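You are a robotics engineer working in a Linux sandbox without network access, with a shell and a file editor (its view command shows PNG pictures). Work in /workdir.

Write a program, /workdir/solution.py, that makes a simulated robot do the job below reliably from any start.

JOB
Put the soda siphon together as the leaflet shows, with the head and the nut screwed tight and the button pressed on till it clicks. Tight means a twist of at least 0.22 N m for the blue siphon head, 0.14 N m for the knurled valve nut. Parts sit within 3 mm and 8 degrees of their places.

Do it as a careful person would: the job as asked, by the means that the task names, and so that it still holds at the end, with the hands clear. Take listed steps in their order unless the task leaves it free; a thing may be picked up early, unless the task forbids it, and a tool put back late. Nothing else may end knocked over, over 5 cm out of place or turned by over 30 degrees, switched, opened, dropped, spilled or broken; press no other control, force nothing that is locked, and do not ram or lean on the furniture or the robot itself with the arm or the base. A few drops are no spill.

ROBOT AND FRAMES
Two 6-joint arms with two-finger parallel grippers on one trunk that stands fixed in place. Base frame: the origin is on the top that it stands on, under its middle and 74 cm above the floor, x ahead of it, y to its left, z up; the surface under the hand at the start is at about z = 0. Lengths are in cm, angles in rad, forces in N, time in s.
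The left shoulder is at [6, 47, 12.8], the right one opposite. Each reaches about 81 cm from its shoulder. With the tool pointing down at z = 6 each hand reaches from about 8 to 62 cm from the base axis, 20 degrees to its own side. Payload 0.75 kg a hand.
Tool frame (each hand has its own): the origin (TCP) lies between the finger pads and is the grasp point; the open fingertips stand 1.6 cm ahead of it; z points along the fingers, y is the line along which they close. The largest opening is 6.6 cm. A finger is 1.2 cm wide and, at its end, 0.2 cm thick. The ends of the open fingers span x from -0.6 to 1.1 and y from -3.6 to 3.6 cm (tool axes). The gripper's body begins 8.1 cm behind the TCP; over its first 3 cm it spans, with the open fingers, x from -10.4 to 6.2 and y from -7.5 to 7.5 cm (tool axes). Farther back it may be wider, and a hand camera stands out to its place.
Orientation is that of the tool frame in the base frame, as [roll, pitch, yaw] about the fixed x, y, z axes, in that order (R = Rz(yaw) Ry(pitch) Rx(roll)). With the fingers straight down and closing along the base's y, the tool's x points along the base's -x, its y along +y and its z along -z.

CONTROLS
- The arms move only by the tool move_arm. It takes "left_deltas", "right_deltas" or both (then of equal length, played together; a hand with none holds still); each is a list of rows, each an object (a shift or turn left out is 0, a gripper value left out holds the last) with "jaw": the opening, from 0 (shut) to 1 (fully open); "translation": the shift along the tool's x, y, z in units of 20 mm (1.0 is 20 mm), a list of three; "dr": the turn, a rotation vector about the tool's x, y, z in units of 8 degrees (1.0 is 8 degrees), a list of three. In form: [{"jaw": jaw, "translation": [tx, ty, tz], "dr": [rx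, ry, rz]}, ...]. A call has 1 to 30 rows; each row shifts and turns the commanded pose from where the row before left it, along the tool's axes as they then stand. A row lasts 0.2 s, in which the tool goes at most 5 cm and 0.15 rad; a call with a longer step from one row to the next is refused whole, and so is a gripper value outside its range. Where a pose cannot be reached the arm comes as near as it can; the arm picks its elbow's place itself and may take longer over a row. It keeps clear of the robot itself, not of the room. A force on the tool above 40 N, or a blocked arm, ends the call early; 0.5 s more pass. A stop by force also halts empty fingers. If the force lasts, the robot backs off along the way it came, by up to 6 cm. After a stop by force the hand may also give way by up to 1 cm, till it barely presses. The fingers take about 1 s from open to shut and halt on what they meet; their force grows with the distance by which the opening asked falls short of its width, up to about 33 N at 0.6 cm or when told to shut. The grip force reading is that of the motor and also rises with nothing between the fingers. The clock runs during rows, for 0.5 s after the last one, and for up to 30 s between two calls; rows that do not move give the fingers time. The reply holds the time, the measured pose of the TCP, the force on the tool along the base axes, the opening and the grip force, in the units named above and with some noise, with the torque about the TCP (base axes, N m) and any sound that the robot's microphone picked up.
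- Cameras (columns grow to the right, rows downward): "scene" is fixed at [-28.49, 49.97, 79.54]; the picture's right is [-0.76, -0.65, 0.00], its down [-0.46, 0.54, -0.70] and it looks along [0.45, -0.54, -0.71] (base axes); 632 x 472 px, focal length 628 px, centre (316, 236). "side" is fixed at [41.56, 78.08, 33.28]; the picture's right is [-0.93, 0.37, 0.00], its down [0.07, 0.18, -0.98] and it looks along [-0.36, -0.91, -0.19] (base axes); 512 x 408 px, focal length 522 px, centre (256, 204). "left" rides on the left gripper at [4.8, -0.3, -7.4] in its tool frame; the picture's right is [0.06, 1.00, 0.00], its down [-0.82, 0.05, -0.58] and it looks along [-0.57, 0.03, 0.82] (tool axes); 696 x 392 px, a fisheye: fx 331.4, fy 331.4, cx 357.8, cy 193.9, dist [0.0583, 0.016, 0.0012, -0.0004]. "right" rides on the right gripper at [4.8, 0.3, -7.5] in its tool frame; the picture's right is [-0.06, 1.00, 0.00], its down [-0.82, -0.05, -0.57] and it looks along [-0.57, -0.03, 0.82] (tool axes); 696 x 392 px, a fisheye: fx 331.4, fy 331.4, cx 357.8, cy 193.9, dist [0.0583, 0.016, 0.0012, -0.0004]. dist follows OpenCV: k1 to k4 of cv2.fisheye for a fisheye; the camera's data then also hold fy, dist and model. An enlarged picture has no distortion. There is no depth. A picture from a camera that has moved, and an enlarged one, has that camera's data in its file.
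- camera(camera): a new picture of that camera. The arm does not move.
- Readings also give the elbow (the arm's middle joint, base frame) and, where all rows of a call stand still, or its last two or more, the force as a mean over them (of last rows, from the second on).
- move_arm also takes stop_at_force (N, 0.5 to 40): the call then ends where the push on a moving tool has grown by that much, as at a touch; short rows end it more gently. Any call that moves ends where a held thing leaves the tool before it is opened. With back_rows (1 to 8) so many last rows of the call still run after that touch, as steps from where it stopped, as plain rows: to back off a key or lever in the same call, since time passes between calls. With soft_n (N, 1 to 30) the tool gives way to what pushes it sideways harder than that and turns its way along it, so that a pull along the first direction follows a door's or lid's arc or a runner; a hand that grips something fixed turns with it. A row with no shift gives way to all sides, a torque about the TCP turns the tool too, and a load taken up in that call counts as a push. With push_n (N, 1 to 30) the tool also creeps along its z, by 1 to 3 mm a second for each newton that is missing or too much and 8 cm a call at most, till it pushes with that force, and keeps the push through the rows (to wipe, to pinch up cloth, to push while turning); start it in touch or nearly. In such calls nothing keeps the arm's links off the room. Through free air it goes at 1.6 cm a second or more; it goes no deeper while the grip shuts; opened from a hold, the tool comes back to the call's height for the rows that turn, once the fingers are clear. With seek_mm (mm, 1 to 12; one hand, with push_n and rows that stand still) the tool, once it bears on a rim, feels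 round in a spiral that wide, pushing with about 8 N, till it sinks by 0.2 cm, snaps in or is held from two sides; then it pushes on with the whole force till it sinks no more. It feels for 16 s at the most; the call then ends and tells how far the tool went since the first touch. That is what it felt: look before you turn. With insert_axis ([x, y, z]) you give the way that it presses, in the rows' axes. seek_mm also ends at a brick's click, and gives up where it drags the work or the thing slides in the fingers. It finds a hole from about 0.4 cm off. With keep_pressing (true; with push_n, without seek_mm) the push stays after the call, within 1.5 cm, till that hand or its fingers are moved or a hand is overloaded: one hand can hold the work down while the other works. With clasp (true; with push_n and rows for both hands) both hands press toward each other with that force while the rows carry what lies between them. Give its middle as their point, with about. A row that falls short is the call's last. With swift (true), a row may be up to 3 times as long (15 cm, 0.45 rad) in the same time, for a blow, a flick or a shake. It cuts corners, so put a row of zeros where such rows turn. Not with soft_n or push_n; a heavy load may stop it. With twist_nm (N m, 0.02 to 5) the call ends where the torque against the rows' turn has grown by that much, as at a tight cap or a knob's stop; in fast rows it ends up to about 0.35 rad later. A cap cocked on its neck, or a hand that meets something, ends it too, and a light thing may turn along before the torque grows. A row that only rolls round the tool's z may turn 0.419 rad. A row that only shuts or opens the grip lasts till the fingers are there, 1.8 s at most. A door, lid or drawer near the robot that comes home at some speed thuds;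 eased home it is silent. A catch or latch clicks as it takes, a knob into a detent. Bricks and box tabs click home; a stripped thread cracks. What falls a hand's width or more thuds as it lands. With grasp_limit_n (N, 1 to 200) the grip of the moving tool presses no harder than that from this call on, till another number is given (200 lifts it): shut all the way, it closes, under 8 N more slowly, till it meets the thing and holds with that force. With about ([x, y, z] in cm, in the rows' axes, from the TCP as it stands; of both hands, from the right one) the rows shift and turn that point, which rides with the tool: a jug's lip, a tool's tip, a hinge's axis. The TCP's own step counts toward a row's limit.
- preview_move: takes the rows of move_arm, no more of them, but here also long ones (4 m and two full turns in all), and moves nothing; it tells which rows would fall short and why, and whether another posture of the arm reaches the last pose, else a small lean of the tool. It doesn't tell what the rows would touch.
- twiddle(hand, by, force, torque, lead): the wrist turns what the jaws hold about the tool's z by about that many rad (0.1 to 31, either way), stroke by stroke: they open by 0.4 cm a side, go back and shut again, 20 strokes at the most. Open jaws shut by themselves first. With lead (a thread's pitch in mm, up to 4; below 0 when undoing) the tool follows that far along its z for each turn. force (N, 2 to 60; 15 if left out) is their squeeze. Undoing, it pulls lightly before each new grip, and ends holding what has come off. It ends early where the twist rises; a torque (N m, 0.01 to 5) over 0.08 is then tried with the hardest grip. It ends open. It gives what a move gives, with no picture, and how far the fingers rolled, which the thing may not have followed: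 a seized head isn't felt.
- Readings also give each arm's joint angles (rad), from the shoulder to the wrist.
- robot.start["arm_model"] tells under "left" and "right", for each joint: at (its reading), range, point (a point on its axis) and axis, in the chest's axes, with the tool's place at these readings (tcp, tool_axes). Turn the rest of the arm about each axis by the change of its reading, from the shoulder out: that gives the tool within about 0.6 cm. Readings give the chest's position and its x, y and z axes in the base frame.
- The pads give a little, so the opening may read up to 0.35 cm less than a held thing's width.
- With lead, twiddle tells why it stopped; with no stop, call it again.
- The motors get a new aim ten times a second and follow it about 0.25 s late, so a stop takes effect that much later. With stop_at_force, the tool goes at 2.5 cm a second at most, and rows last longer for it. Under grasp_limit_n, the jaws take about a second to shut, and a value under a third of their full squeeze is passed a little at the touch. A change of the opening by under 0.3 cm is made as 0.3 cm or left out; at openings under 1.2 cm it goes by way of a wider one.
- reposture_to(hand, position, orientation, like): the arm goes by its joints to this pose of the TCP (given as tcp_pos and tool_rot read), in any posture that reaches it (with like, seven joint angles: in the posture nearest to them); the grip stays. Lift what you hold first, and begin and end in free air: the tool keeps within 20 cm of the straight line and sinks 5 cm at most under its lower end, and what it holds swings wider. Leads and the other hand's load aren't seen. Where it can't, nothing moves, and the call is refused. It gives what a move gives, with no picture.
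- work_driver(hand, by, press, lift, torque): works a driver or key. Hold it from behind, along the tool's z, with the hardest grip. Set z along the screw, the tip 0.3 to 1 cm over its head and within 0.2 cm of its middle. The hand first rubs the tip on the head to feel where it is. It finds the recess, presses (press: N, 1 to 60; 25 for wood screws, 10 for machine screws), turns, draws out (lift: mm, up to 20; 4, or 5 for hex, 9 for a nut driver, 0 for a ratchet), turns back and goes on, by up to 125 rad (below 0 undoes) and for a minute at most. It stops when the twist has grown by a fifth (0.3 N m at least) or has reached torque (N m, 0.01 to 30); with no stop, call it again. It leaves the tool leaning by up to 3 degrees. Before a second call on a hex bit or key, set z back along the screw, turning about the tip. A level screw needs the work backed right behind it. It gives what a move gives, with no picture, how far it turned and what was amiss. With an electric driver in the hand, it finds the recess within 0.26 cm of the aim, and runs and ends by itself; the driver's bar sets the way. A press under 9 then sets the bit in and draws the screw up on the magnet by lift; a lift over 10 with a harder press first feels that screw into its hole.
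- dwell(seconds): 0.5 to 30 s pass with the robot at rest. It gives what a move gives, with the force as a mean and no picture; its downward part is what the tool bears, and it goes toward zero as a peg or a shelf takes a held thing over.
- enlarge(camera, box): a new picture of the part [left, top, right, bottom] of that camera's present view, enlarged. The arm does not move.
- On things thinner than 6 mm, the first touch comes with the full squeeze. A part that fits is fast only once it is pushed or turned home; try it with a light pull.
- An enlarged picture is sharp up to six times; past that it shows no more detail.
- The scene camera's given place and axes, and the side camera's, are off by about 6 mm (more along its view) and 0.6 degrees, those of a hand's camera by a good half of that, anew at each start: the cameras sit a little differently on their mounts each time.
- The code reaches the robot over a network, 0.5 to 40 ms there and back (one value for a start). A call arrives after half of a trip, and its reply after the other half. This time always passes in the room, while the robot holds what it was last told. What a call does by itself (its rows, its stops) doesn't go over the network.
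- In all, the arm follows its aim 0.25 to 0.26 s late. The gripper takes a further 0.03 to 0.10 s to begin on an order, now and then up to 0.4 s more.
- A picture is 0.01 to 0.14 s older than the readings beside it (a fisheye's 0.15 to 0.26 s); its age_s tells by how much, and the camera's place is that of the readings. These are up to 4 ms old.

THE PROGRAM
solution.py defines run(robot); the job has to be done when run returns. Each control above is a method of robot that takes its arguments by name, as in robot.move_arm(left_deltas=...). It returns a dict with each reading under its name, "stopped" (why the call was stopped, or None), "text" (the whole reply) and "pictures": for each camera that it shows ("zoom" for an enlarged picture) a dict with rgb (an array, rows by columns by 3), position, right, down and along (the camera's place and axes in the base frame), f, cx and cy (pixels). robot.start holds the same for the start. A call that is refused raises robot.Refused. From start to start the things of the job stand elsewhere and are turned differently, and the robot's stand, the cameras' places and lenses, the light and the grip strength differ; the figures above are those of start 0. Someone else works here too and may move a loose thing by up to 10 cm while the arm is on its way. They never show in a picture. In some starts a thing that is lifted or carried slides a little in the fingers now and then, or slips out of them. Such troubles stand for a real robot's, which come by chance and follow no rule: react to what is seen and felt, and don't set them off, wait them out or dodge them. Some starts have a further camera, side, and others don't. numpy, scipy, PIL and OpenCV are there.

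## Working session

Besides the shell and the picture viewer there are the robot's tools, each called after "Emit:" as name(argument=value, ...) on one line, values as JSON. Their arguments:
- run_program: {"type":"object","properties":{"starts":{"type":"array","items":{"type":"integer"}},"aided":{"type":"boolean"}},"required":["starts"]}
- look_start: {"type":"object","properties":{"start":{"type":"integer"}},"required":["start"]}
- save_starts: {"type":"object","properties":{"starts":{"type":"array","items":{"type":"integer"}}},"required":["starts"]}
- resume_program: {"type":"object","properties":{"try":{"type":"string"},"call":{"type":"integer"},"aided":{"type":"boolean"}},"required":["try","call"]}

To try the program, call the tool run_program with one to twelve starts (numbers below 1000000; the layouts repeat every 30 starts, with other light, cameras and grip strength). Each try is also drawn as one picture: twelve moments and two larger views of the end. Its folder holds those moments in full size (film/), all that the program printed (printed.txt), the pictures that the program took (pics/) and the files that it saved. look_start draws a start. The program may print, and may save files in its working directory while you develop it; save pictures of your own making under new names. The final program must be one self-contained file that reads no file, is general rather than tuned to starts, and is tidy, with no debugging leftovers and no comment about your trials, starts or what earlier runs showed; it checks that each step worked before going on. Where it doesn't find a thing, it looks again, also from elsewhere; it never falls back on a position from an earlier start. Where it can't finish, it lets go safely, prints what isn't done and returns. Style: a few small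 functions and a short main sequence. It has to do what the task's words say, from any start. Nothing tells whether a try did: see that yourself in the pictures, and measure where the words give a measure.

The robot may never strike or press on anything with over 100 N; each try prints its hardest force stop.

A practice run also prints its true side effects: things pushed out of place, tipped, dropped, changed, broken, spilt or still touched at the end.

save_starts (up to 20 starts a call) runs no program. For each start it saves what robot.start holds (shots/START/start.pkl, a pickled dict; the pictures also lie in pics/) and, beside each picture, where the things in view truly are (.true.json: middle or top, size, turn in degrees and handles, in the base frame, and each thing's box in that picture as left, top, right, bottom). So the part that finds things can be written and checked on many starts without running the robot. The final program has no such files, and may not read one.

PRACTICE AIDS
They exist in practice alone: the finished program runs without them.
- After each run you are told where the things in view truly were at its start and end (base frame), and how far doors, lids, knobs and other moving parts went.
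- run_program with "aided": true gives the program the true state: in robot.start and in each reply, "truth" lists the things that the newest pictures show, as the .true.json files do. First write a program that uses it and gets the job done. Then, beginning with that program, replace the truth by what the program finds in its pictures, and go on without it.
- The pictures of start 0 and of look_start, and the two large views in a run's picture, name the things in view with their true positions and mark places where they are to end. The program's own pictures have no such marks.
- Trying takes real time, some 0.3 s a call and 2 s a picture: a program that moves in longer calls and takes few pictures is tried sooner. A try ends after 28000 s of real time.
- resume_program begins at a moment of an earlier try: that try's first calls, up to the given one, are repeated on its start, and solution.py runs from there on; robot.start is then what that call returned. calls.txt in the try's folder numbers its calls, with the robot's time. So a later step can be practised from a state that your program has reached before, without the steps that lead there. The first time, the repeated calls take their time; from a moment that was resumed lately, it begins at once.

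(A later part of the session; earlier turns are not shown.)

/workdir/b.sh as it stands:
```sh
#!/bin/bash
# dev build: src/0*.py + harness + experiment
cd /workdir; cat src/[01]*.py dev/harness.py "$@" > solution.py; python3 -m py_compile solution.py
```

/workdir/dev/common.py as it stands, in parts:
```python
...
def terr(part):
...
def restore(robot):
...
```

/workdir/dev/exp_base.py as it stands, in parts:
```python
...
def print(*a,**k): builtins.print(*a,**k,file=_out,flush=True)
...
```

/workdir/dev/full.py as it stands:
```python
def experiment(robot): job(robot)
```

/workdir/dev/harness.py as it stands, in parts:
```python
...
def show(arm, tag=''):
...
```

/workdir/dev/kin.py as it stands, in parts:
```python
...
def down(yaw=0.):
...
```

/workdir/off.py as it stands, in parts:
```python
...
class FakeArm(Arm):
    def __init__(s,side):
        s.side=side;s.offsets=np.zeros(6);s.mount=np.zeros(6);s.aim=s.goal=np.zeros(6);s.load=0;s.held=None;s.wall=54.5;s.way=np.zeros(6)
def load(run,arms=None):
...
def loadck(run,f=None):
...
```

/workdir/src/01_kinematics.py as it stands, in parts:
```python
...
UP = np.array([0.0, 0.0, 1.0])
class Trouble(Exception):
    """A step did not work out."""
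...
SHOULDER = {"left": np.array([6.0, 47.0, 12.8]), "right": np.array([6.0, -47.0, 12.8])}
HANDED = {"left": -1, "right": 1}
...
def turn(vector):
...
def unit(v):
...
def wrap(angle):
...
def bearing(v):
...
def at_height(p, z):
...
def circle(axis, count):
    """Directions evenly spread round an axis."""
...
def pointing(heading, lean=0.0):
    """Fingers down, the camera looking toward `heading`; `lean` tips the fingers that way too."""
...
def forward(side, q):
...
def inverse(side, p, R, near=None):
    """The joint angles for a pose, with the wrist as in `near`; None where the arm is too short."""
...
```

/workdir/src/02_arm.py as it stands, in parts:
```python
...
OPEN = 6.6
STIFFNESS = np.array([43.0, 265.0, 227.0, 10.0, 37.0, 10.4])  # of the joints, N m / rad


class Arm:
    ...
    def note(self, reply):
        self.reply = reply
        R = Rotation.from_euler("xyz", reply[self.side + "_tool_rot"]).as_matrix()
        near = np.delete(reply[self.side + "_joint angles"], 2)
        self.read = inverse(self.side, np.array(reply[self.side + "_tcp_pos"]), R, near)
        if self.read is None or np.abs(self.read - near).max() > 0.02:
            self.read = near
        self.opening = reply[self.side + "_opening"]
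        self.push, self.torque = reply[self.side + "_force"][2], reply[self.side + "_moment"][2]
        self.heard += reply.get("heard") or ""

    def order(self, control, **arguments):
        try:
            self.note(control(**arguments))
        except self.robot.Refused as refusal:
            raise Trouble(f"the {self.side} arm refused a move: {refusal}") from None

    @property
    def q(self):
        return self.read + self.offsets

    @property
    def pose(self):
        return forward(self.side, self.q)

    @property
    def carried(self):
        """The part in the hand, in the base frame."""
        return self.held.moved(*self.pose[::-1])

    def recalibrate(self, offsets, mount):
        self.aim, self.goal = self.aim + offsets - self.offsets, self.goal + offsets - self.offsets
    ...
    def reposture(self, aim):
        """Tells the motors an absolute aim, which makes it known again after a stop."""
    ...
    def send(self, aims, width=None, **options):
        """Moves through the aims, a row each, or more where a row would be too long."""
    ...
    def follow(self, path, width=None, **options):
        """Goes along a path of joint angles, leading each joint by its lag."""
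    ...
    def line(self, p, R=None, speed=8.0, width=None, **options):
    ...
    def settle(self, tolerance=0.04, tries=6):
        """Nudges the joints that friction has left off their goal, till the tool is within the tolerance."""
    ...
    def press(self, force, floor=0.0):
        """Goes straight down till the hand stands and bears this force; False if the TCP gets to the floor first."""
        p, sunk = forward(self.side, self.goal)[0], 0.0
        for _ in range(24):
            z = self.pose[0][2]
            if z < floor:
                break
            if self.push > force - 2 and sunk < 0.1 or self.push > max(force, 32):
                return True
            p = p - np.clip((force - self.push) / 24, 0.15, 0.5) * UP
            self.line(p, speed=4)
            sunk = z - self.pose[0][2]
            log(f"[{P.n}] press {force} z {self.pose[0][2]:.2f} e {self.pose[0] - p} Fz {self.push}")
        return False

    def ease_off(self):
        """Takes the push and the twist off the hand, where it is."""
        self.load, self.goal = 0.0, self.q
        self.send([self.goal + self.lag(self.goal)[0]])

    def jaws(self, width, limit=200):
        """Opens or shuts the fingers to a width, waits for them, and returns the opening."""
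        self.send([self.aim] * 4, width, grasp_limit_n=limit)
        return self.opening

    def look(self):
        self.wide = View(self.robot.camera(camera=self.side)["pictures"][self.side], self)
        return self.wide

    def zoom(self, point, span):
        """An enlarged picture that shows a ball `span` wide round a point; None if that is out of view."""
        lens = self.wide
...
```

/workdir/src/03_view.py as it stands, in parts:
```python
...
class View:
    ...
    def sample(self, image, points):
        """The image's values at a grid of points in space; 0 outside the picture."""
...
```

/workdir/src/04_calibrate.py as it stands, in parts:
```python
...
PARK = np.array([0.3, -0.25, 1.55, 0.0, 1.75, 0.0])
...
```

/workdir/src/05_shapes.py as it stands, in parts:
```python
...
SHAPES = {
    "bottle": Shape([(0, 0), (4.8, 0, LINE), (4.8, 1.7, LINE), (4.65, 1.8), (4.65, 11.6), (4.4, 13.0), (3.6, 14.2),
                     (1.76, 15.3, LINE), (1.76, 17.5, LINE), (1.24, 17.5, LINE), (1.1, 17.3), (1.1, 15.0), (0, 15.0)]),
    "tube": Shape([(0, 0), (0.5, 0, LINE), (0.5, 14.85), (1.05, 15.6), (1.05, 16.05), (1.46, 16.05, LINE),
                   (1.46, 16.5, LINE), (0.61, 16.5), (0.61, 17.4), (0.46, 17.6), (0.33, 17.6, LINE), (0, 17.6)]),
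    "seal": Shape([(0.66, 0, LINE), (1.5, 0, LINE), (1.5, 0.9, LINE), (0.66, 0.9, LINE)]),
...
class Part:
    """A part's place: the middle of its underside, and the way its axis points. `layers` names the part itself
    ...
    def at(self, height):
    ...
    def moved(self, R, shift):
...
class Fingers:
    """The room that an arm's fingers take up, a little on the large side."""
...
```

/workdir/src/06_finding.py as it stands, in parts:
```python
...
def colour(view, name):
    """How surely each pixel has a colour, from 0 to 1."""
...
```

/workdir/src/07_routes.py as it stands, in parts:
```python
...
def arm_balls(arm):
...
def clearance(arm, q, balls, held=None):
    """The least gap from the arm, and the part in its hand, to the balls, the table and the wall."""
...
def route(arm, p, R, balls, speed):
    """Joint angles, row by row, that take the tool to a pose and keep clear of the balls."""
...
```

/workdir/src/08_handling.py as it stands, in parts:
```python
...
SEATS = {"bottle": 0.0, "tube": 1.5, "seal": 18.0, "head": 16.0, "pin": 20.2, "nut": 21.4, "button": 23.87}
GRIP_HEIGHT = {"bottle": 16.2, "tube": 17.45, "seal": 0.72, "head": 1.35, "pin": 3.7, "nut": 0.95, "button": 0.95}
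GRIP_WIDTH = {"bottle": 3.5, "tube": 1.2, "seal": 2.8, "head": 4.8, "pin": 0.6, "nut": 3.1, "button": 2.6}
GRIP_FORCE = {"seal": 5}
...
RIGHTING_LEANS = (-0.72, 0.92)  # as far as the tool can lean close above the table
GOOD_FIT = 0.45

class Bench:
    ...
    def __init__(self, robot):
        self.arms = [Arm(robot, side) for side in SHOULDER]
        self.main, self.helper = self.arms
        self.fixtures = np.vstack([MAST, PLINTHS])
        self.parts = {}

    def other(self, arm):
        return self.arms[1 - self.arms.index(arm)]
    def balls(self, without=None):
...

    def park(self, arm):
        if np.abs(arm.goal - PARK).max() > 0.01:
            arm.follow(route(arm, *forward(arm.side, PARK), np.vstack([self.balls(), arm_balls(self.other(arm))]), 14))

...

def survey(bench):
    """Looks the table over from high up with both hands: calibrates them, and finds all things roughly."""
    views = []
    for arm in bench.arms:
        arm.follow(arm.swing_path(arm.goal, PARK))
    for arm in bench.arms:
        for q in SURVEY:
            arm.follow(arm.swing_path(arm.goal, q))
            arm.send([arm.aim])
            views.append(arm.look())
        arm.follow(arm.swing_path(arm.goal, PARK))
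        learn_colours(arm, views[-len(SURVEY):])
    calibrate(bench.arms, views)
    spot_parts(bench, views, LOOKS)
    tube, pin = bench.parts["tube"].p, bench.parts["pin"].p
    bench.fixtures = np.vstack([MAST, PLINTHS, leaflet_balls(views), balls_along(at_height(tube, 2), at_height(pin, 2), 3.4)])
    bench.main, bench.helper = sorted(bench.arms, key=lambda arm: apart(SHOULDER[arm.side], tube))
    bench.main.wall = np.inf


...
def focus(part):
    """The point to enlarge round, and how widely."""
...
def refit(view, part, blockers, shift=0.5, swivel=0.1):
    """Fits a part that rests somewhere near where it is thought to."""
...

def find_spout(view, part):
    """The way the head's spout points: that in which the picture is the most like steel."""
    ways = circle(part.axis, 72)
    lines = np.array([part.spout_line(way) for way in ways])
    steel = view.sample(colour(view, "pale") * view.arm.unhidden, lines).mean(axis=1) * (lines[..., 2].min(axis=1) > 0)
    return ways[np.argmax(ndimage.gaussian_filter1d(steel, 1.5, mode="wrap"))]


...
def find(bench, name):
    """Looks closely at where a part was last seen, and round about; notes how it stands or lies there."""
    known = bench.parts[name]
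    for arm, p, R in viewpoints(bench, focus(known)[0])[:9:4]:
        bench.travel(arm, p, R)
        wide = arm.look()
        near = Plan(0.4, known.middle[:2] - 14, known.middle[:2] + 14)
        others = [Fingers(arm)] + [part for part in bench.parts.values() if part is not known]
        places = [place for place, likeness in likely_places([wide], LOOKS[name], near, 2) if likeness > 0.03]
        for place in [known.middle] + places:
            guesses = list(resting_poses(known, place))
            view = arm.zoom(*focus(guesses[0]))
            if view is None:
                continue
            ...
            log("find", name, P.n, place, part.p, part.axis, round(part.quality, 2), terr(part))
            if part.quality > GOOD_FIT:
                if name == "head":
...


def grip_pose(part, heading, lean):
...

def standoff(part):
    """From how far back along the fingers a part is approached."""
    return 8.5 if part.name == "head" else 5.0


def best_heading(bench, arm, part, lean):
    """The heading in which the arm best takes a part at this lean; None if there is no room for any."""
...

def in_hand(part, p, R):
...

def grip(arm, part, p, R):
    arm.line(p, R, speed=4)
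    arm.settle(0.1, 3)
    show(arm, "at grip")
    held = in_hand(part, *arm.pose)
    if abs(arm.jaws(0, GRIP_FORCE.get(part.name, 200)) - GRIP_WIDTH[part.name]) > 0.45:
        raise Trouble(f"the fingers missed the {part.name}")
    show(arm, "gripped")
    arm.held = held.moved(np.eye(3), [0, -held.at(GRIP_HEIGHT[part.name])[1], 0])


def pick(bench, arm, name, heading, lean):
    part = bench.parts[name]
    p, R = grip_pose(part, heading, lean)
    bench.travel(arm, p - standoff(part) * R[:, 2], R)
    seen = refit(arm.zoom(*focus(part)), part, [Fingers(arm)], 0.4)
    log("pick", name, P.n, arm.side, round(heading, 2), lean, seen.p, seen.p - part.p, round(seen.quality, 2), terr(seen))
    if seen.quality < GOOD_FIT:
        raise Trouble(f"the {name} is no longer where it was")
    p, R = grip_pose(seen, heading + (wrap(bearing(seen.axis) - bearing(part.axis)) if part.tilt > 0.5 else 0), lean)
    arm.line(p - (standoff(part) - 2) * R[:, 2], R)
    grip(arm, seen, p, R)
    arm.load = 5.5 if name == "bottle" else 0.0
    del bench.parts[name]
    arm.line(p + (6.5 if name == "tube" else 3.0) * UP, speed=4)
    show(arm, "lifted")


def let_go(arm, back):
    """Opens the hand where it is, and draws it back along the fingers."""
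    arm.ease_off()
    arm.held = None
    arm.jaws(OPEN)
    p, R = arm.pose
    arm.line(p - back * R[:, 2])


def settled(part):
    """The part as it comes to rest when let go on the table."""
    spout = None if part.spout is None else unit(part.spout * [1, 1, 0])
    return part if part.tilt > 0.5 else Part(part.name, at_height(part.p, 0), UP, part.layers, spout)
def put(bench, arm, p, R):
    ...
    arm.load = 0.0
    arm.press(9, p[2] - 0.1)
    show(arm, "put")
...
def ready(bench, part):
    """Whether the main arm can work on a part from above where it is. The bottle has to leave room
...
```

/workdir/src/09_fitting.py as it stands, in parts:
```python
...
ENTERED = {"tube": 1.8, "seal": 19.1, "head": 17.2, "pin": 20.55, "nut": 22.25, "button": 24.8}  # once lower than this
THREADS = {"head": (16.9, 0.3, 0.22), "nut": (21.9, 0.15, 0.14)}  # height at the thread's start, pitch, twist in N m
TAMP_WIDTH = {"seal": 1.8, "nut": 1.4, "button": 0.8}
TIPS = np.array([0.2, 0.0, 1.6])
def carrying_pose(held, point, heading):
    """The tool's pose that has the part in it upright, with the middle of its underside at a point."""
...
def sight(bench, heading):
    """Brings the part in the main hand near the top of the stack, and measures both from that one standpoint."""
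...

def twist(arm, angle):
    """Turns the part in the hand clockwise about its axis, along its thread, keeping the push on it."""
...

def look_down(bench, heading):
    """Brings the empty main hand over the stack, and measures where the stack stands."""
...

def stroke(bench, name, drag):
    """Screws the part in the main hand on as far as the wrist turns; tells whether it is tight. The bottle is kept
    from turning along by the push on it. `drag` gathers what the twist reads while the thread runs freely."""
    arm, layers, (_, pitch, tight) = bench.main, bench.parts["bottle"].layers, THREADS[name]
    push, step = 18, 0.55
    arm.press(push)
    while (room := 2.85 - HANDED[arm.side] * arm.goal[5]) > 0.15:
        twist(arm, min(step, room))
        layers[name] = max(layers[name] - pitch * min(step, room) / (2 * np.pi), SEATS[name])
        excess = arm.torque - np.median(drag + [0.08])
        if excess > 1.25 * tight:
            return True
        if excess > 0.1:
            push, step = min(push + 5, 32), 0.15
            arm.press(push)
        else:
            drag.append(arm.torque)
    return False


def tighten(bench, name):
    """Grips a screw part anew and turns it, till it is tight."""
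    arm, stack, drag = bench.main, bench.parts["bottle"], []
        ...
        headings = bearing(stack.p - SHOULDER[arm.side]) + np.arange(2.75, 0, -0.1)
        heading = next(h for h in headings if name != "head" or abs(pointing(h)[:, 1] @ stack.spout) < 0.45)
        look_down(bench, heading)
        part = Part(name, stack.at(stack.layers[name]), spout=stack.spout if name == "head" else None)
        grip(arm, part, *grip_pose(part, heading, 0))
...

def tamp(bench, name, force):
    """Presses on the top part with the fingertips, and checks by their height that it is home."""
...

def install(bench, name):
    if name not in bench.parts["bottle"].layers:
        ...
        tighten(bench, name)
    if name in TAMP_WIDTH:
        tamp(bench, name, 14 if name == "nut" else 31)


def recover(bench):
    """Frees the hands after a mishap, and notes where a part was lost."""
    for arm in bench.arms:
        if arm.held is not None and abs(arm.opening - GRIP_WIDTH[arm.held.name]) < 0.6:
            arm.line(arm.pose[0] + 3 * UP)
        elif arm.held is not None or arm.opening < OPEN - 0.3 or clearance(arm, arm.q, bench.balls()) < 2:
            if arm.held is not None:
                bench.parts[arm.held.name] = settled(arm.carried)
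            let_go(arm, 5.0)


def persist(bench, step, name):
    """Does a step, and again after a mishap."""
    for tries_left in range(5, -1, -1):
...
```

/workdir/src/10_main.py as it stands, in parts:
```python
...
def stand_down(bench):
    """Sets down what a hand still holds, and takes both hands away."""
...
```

```bash
cd /workdir; cat > ed.py <<'E'
def sub(f,a,b):
    f='/workdir/src/'+f; import glob; f=glob.glob(f+'*')[0]
    s=open(f).read(); assert s.count(a)==1,(f,a,s.count(a)); open(f,'w').write(s.replace(a,b))
def between(f,a,b,new):
    "replace from the start of a up to the start of b"
    import glob; f=glob.glob('/workdir/src/'+f+'*')[0]
    s=open(f).read(); assert s.count(a)==1,(f,a,s.count(a)); i=s.index(a); j=len(s) if b is None else s.index(b,i+1); open(f,'w').write(s[:i]+new+s[j:])
E
python3 - <<'E'
from ed import *
sub('02','''# of the joints, N m / rad
''','''# of the joints, N m / rad
FIRMNESS = 22.0  # of a hand that presses down, N / cm
''')
sub('02','''        self.push, self.torque = reply[self.side + "_force"][2], reply[self.side + "_moment"][2]
''','''        self.strain = np.linalg.norm(reply[self.side + "_force"])
        self.torque = -R[:, 2] @ reply[self.side + "_moment"]
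''')
sub('02','''    @property
    def carried(self):''','''    @property
    def push(self):
        """The force with which the hand presses down, going by how far it stays above its goal."""
        return FIRMNESS * (self.pose[0][2] - forward(self.side, self.goal)[0][2])

    @property
    def carried(self):''')
between('02','        p, sunk = forward(self.side, self.goal)[0], 0.0','    def ease_off','''        p, sunk = forward(self.side, self.goal)[0], 0.0
        for _ in range(30):
            z = self.pose[0][2]
            if z < floor:
                break
            if sunk < 0.1 and self.push > force - 1.5 or self.strain > 35:
                return True
            p = p - np.clip((force - self.push) / FIRMNESS, 0.1, 0.4) * UP
            self.line(p, speed=4)
            sunk = z - self.pose[0][2]
            log(f"[{P.n}] press {force} z {self.pose[0][2]:.2f} e {self.pose[0] - p} push {self.push:.0f} F {self.reply[self.side + '_force']}")
        return False

''')
between('02','        self.send([self.aim] * 4, width, grasp_limit_n=limit)','    def look','''        self.send([self.aim] * 4, width, grasp_limit_n=limit)
        for _ in range(4 if limit < 8 else 0):
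            before = self.opening
            self.send([self.aim] * 3)
            if abs(self.opening - before) < 0.05:
                break
        return self.opening

''')
between('08','    def park(self, arm):','def survey','''    def back_off(self, arm):
        """Takes a hand straight out from among things: up with a part in it, otherwise back along the fingers."""
        (p, R), balls = forward(arm.side, arm.goal), self.balls()
        if clearance(arm, arm.goal, balls, arm.held) < 0.3:
            ends = p + np.arange(22)[:, None] * (-R[:, 2] if arm.held is None else UP)
            gaps = [clearance(arm, inverse(arm.side, end, R), balls, arm.held) for end in ends]
            arm.line(ends[np.argmax(np.minimum(gaps, 1.0))], speed=6)

    def move(self, arm, p, R, speed):
        self.back_off(arm)
        arm.follow(route(arm, p, R, np.vstack([self.balls(), arm_balls(self.other(arm))]), speed) or [arm.goal])

    def park(self, arm):
        if np.abs(arm.goal - PARK).max() > 0.01:
            self.move(arm, *forward(arm.side, PARK), 14)

    def travel(self, arm, p, R, speed=14):
        self.park(self.other(arm))
        self.move(arm, p, R, speed)
        arm.reposture(arm.aim)


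''')
sub('08','"nut": 0.95,','"nut": 1.1,')
sub('08','GOOD_FIT = 0.45','''COLOURS = {"tube": "pale", "seal": "red", "head": "blue", "pin": "brass", "nut": "pale", "button": "red"}''')
sub('08','''def find_spout(view, part):''','''def confirmed(view, part):
    """Whether a fitted part is really there, by its edges and its colour."""
    if part.name in COLOURS:
        inside = [part.at(z) + 0.7 * r * circle(part.axis, 6) for r, z in part.shape.corners if r > 0]
        tint, shown = view.sample(np.dstack([colour(view, COLOURS[part.name]), np.ones(view.rgb.shape[:2], np.float32)]),
                                  np.array(inside)).sum(axis=(0, 1))
        log("   colour %.2f" % (tint / (shown + 0.1)))
        return part.quality > 0.4 and tint > 0.15 * shown
    return part.quality > 0.4


def find_spout(view, part):''')
sub('08','            if part.quality > GOOD_FIT:','            if confirmed(view, part):')
between('08','def standoff(part):','def best_heading','''def standoff(part):
    """From how far back along the fingers a part is approached."""
    return 8.5 if part.name == "head" else 5.0


''')
between('08','def grip(arm, part, p, R):','def settled','''def grip(arm, part, p, R):
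    arm.line(p, R, speed=4)
    arm.settle(0.1, 3)
    show(arm, "at grip")
    if abs(arm.jaws(0, GRIP_FORCE.get(part.name, 200)) - GRIP_WIDTH[part.name]) > 0.45:
        raise Trouble(f"the fingers missed the {part.name}")
    show(arm, "gripped")
    held = in_hand(part, *arm.pose)
    arm.held = held.moved(np.eye(3), [0, -held.at(GRIP_HEIGHT[part.name])[1], 0])


def pick(bench, arm, name, heading, lean):
    """Takes a part up, looking at it again on the way down."""
    part = seen = bench.parts[name]
    p, R = grip_pose(part, heading, lean)
    bench.travel(arm, p - standoff(part) * R[:, 2], R)
    for last in (False, True):
        view = arm.zoom(*focus(seen))
        seen = refit(view, seen.moved(np.eye(3), (part.p - seen.p) * UP), [Fingers(arm)], 0.4)
        log("pick", name, P.n, arm.side, round(heading, 2), lean, seen.p, seen.p - part.p, round(seen.quality, 2), terr(seen))
        if not confirmed(view, seen):
            raise Trouble(f"the {name} is no longer where it was")
        swivel = wrap(bearing(seen.axis) - bearing(part.axis)) if part.tilt > 0.5 else 0
        p, R = grip_pose(seen, heading + swivel, lean)
        if not last:
            arm.line(p - standoff(part) / 2 * R[:, 2], R, speed=6)
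            arm.send([arm.aim])
    grip(arm, seen, p, R)
    arm.load = 5.5 if name == "bottle" else 0.0
    del bench.parts[name]
    arm.line(p + (6.5 if name == "tube" else 3.0) * UP, speed=4)
    show(arm, "lifted")


def let_go(arm, back):
    """Opens the hand where it is, and draws it back along the fingers."""
    arm.ease_off()
    arm.held = None
    arm.jaws(OPEN)
    p, R = arm.pose
    arm.line(p - back * R[:, 2])


''')
sub('08','arm.press(9, p[2] - 0.1)','arm.press(7, p[2] - 0.1)')

between('09','def twist(arm, angle):','def look_down','''def twist(arm, angle, push):
    """Turns the part in the hand clockwise about its axis, along its thread, while pushing on it with this force."""
    p, R = forward(arm.side, arm.goal)
    sink = np.clip((push - arm.push) / FIRMNESS, -0.3, 0.3 if arm.strain < 30 else 0) * UP
    pivot, axis, path = p + R @ (arm.held.p * [1, 0, 1]), R @ arm.held.axis, [arm.goal]
    pitch = THREADS[arm.held.name][1] if arm.held.name in THREADS else 0.0
    for a in np.linspace(0, angle, int(abs(angle) / 0.14) + 2)[1:]:
        T = turn(-a * axis)
        path.append(inverse(arm.side, pivot + T @ (p - pivot) - pitch * a / (2 * np.pi) * axis - sink, T @ R, path[-1]))
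    aims = [arm.aim + q - arm.goal for q in path[1:]]
    arm.goal = path[-1]
    arm.send(aims)
    log(f"[{P.n}] twist {angle:.2f} z {arm.carried.p[2]:.2f} j5 {arm.q[5]:.2f} push {arm.push:.0f}/{push} F {arm.reply[arm.side + '_force']} M {arm.torque:.2f} lag {10.4 * HANDED[arm.side] * (arm.goal[5] - arm.q[5]):.2f} o {arm.opening}")


def lower(bench, point, heading):
    """Lowers the part in the main hand from over a point, with a twist where it catches; tells whether it went in."""
    arm, name = bench.main, bench.main.held.name
    push = 6 if name == "seal" else 8

    def bears(level):
        return arm.press(push, carrying_pose(arm.held, at_height(point, level), heading)[0][2])

    arm.line(*carrying_pose(arm.held, point + 0.6 * UP, heading), speed=4)
    arm.settle(0.06, 4)
    show(arm, "above")
    if name == "tube" and not bears(point[2] - 1.0):
        arm.line(*carrying_pose(arm.held, at_height(point, SEATS[name] + 1.0), heading), speed=5)
    for angle in (0.4, 0.4, 0):
        if not bears(SEATS[name] - 0.8):
            raise Trouble(f"the {name} finds nothing under it")
        log("bears at %.2f" % arm.carried.p[2], P.truth[name]["foot_top_z"], P.truth[name]["tilt"], T(name) - T("bottle"))
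        if arm.carried.p[2] < ENTERED[name]:
            return True
        if angle:
            twist(arm, angle, push)
    return False


def mate(bench):
    """Sets the part in the main hand into or onto the stack, feeling round for the place if it catches."""
    arm, stack, name = bench.main, bench.parts["bottle"], bench.main.held.name
    heading = bearing(stack.p - SHOULDER[arm.side]) + (2.7 if name in THREADS else 0.4)
    for shift in (0 * UP, *0.15 * circle(UP, 4)[[0, 2, 1, 3]]):
        sight(bench, heading)
        if lower(bench, stack.top + shift, heading):
            stack.layers[name] = THREADS[name][0] if name in THREADS else min(arm.carried.p[2], ENTERED[name])
            if name in THREADS:
                stroke(bench, name, [])
            return unhand(bench)
        arm.ease_off()
    raise Trouble(f"the {name} does not go on")


def unhand(bench):
    """Lets go of the part on the stack, and notes where that has left the stack and the spout."""
    arm, stack = bench.main, bench.parts["bottle"]
    stack.p = at_height(arm.carried.p, 0)
    if arm.held.name == "head":
        bench.spout = unit(arm.carried.spout * [1, 1, 0])
    let_go(arm, stack.height + 4 - arm.pose[0][2])


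''')
between('09','def stroke(','def tighten','''def stroke(bench, name, drag):
    """Screws the part in the main hand on as far as the wrist turns; tells whether it is tight. Near the end, a
    firm push keeps the bottle from turning along. `drag` gathers the twist while the thread runs freely."""
    arm, layers, (_, pitch, tight) = bench.main, bench.parts["bottle"].layers, THREADS[name]
    firm, excess = 4 + 60 * tight, 0.0
    arm.press(8)
    while (room := 2.85 - HANDED[arm.side] * arm.goal[5]) > 0.1 and arm.carried.p[2] > layers[name] - 0.45:
        free = layers[name] - SEATS[name] > 0.5 * pitch
        angle = min(room, 1.25 if free else 0.2 if excess > 0.1 else 0.4)
        twist(arm, angle, 8 if free else firm)
        layers[name] = max(layers[name] - pitch * angle / (2 * np.pi), SEATS[name])
        excess = arm.torque - np.median(drag + [0.08])
        if excess > tight + 0.07 and not free:
            return True
        if excess < 0.1:
            drag.append(arm.torque)
        elif not free:
            firm = min(firm + 2, 24)
    return False


''')
sub('09','@ stack.spout) < 0.45)','@ bench.spout) < 0.45)')
sub('09','spout=stack.spout if','spout=bench.spout if')
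sub('09','"nut": (21.9, 0.15, 0.14)','"nut": (21.87, 0.15, 0.14)')
sub('08','        self.parts = {}\n','        self.parts = {}\n        self.spout = None  # the way it points, once the head is on\n')
between('09','def tamp(','def install','''def tamp(bench, name):
    """Presses on the top part with the fingertips, and checks by their height, and the button's click, that it is home."""
    arm, stack = bench.main, bench.parts["bottle"]
    heading = bearing(stack.p - SHOULDER[arm.side]) + 0.4
    look_down(bench, heading)
    R, top = pointing(heading), stack.layers[name] + SHAPES[name].height
    width, forces = TAMPING[name]
    arm.line(stack.at(top + 1.0) - R @ TIPS, R, width=width)
    arm.settle(0.08, 3)
    level = SEATS[name] + SHAPES[name].height + TIPS[2]
    for force in forces:
        arm.press(force, level - 0.5)
        home = abs(arm.pose[0][2] - level) < 0.25 and (name != "button" or "snap" in arm.heard)
        log("tamp", name, "miss %.2f" % (arm.pose[0][2] - level), P.truth[name]["foot_top_z"], P.truth[name]["tilt"], T(name) - T("bottle"))
        if home:
            break
    arm.ease_off()
    arm.line(arm.pose[0] + 3 * UP, width=None)
    arm.jaws(OPEN)
    if not home:
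        raise Trouble(f"the {name} is not home")
    stack.layers[name] = SEATS[name]


''')
sub('09','TAMP_WIDTH = {"seal": 1.8, "nut": 1.4, "button": 0.8}','TAMPING = {"seal": (1.8, (21, 27)), "nut": (1.4, (8,)), "button": (0.8, (18, 24, 30))}  # opening, forces to try')
sub('09','''    if name in TAMP_WIDTH:
        tamp(bench, name, 14 if name == "nut" else 31)''','''    if name in TAMPING:
        tamp(bench, name)''')
sub('09','arm.line(arm.pose[0] + 3 * UP, width=None)','arm.line(arm.pose[0] + 3 * UP)')
between('09','def recover(','def persist','''def recover(bench):
    """Frees the hands after a mishap, and notes where a part was lost."""
    for arm in bench.arms:
        if arm.held is not None and abs(arm.opening - GRIP_WIDTH[arm.held.name]) > 0.6:
            bench.parts[arm.held.name], arm.held = settled(arm.carried), None
        if arm.held is None:
            if arm.opening < OPEN - 0.3:
                let_go(arm, 0.0)
        elif "bottle" in bench.parts and arm.held.name in bench.parts["bottle"].layers:
            unhand(bench)


''')
E
./b.sh dev/common.py dev/full.py
cat > t12.py <<'E'
from off import *
def log(*a): print(*a,end=' ')
import re
for run in ('022_start62','022_start63'):
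    arms,views,truth=loadck('runs/'+run)
    V={v.n:v for v in views}
    for l in open(f'runs/{run}/out.txt'):
        m=re.match(r'find (\w+) (\d+) \[.*?\] \[(.*?)\] \[(.*?)\] ([\d.]+)',l)
        if m:
            p=Part(m[1],np.array(m[3].split(),float),np.array(m[4].split(),float));p.quality=float(m[5]);print(m[1],confirmed(V[int(m[2])],p))
E
python3 t12.py
```

```text
Traceback (most recent call last):
  File "/workdir/t12.py", line 5, in <module>
    arms,views,truth=loadck('runs/'+run)
                     ~~~~~~^^^^^^^^^^^^^
  File "/workdir/off.py", line 45, in loadck
    return load(run,arms)
  File "/workdir/off.py", line 15, in load
    for a in arms: a.note(r)
                   ~~~~~~^^^
  File "/workdir/src/02_arm.py", line 35, in note
    self.heard += reply.get("heard") or ""
    ^^^^^^^^^^
AttributeError: 'FakeArm' object has no attribute 'heard'. Did you mean: 'held'?
```

```bash
cd /workdir; sed -i 's/s.side=side;s.offsets/s.heard="";s.side=side;s.offsets/' off.py; python3 t12.py
```

```text
bottle True
bottle TrueTraceback (most recent call last):
  File "/workdir/t12.py", line 10, in <module>
    p=Part(m[1],np.array(m[3].split(),float),np.array(m[4].split(),float));p.quality=float(m[5]);print(m[1],confirmed(V[int(m[2])],p))
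                                                                                                            ~~~~~~~~~^^^^^^^^^^^^^^^^
  File "/workdir/src/08_handling.py", line 116, in confirmed
    log("   colour %.2f" % (tint / (shown + 0.1)))
    ^^^
NameError: name 'log' is not defined. Did you mean: 'leg'?
```

```bash
cd /workdir; echo "def log(*a): print(*a,end=' ')" >> off.py; python3 t12.py
```

```text
bottle True
bottle True
   colour 0.91 tube True
   colour 0.70 seal True
   colour 0.72 seal True
   colour 0.78 seal True
   colour 1.00 head True
   colour 0.97 head True
   colour 0.96 pin True
   colour 0.93 nut True
   colour 0.90 nut True
   colour 0.90 button True
   colour 1.00 button True
bottle True
bottle True
   colour 0.91 tube True
   colour 0.74 seal True
   colour 1.00 head True
   colour 1.00 head True
   colour 1.00 head True
   colour 0.98 pin True
   colour 0.93 nut True
   colour 0.82 nut True
   colour 0.94 button True
   colour 1.00 button True
```

```bash
cd /workdir; sed -i 's/tint > 0.15 \* shown/tint > 0.35 * shown/' src/08_handling.py; cat > dev/cont.py <<'E'
def experiment(robot):
    b=restore(robot)
    if b.main.held is None and 'tube' in b.parts and not ready(b,b.parts['bottle']): persist(b,bring,'bottle')
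    L=b.parts['bottle'].layers
    for name in list(SEATS)[1:]:
        if name not in L or name==list(L)[-1] and L[name]!=SEATS[name] and name!='tube': persist(b,install,name)
    stand_down(b)
E
./b.sh dev/common.py runs/022_start60/ck_tube_held.txt dev/cont.py; head -1 runs/022_start60/ck_tube_held.txt
```

```text
N0=97
```

Emit:
resume_program(try="runs/022_start60", call=97, aided=true)

```text
start 60: the program ran to its end; ended at 999 s after 510 calls; force stops 0; side effects: none; picture: runs/023_start60/film.png
truly, at the start (base frame, cm): steel siphon bottle middle [12.4, 6.1, 8.8], turned -92.0 degrees; dip tube middle [21.0, 32.2, 9.2], turned -90.0 degrees; red neck seal middle [7.1, 22.2, 0.5], turned -30.0 degrees; brass valve pin middle [21.0, 25.8, 6.4], turned -90.0 degrees; blue siphon head middle [19.4, -5.2, 1.6], turned 176.0 degrees; knurled valve nut middle [5.4, -13.4, 0.9], turned 58.0 degrees; red thumb button middle [19.3, -25.5, 0.8], turned 66.0 degrees; leaflet middle [42.5, 9.4, 13.3], turned -88.0 degrees
truly, at the end (base frame, cm): steel siphon bottle middle [14.7, 11.8, 8.8], turned 107.0 degrees; dip tube middle [14.7, 11.8, 10.3], turned 95.0 degrees; red neck seal middle [14.7, 11.8, 18.3], turned -56.0 degrees; brass valve pin middle [14.7, 11.8, 22.5], turned 133.0 degrees; blue siphon head middle [13.6, 10.4, 19.3], turned -129.0 degrees; knurled valve nut middle [14.7, 11.8, 22.3], turned 88.0 degrees; red thumb button middle [14.7, 11.8, 24.7], turned -48.0 degrees; leaflet middle [42.5, 9.4, 13.3], turned -88.0 degrees
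the fingers missed the seal; trying again
```

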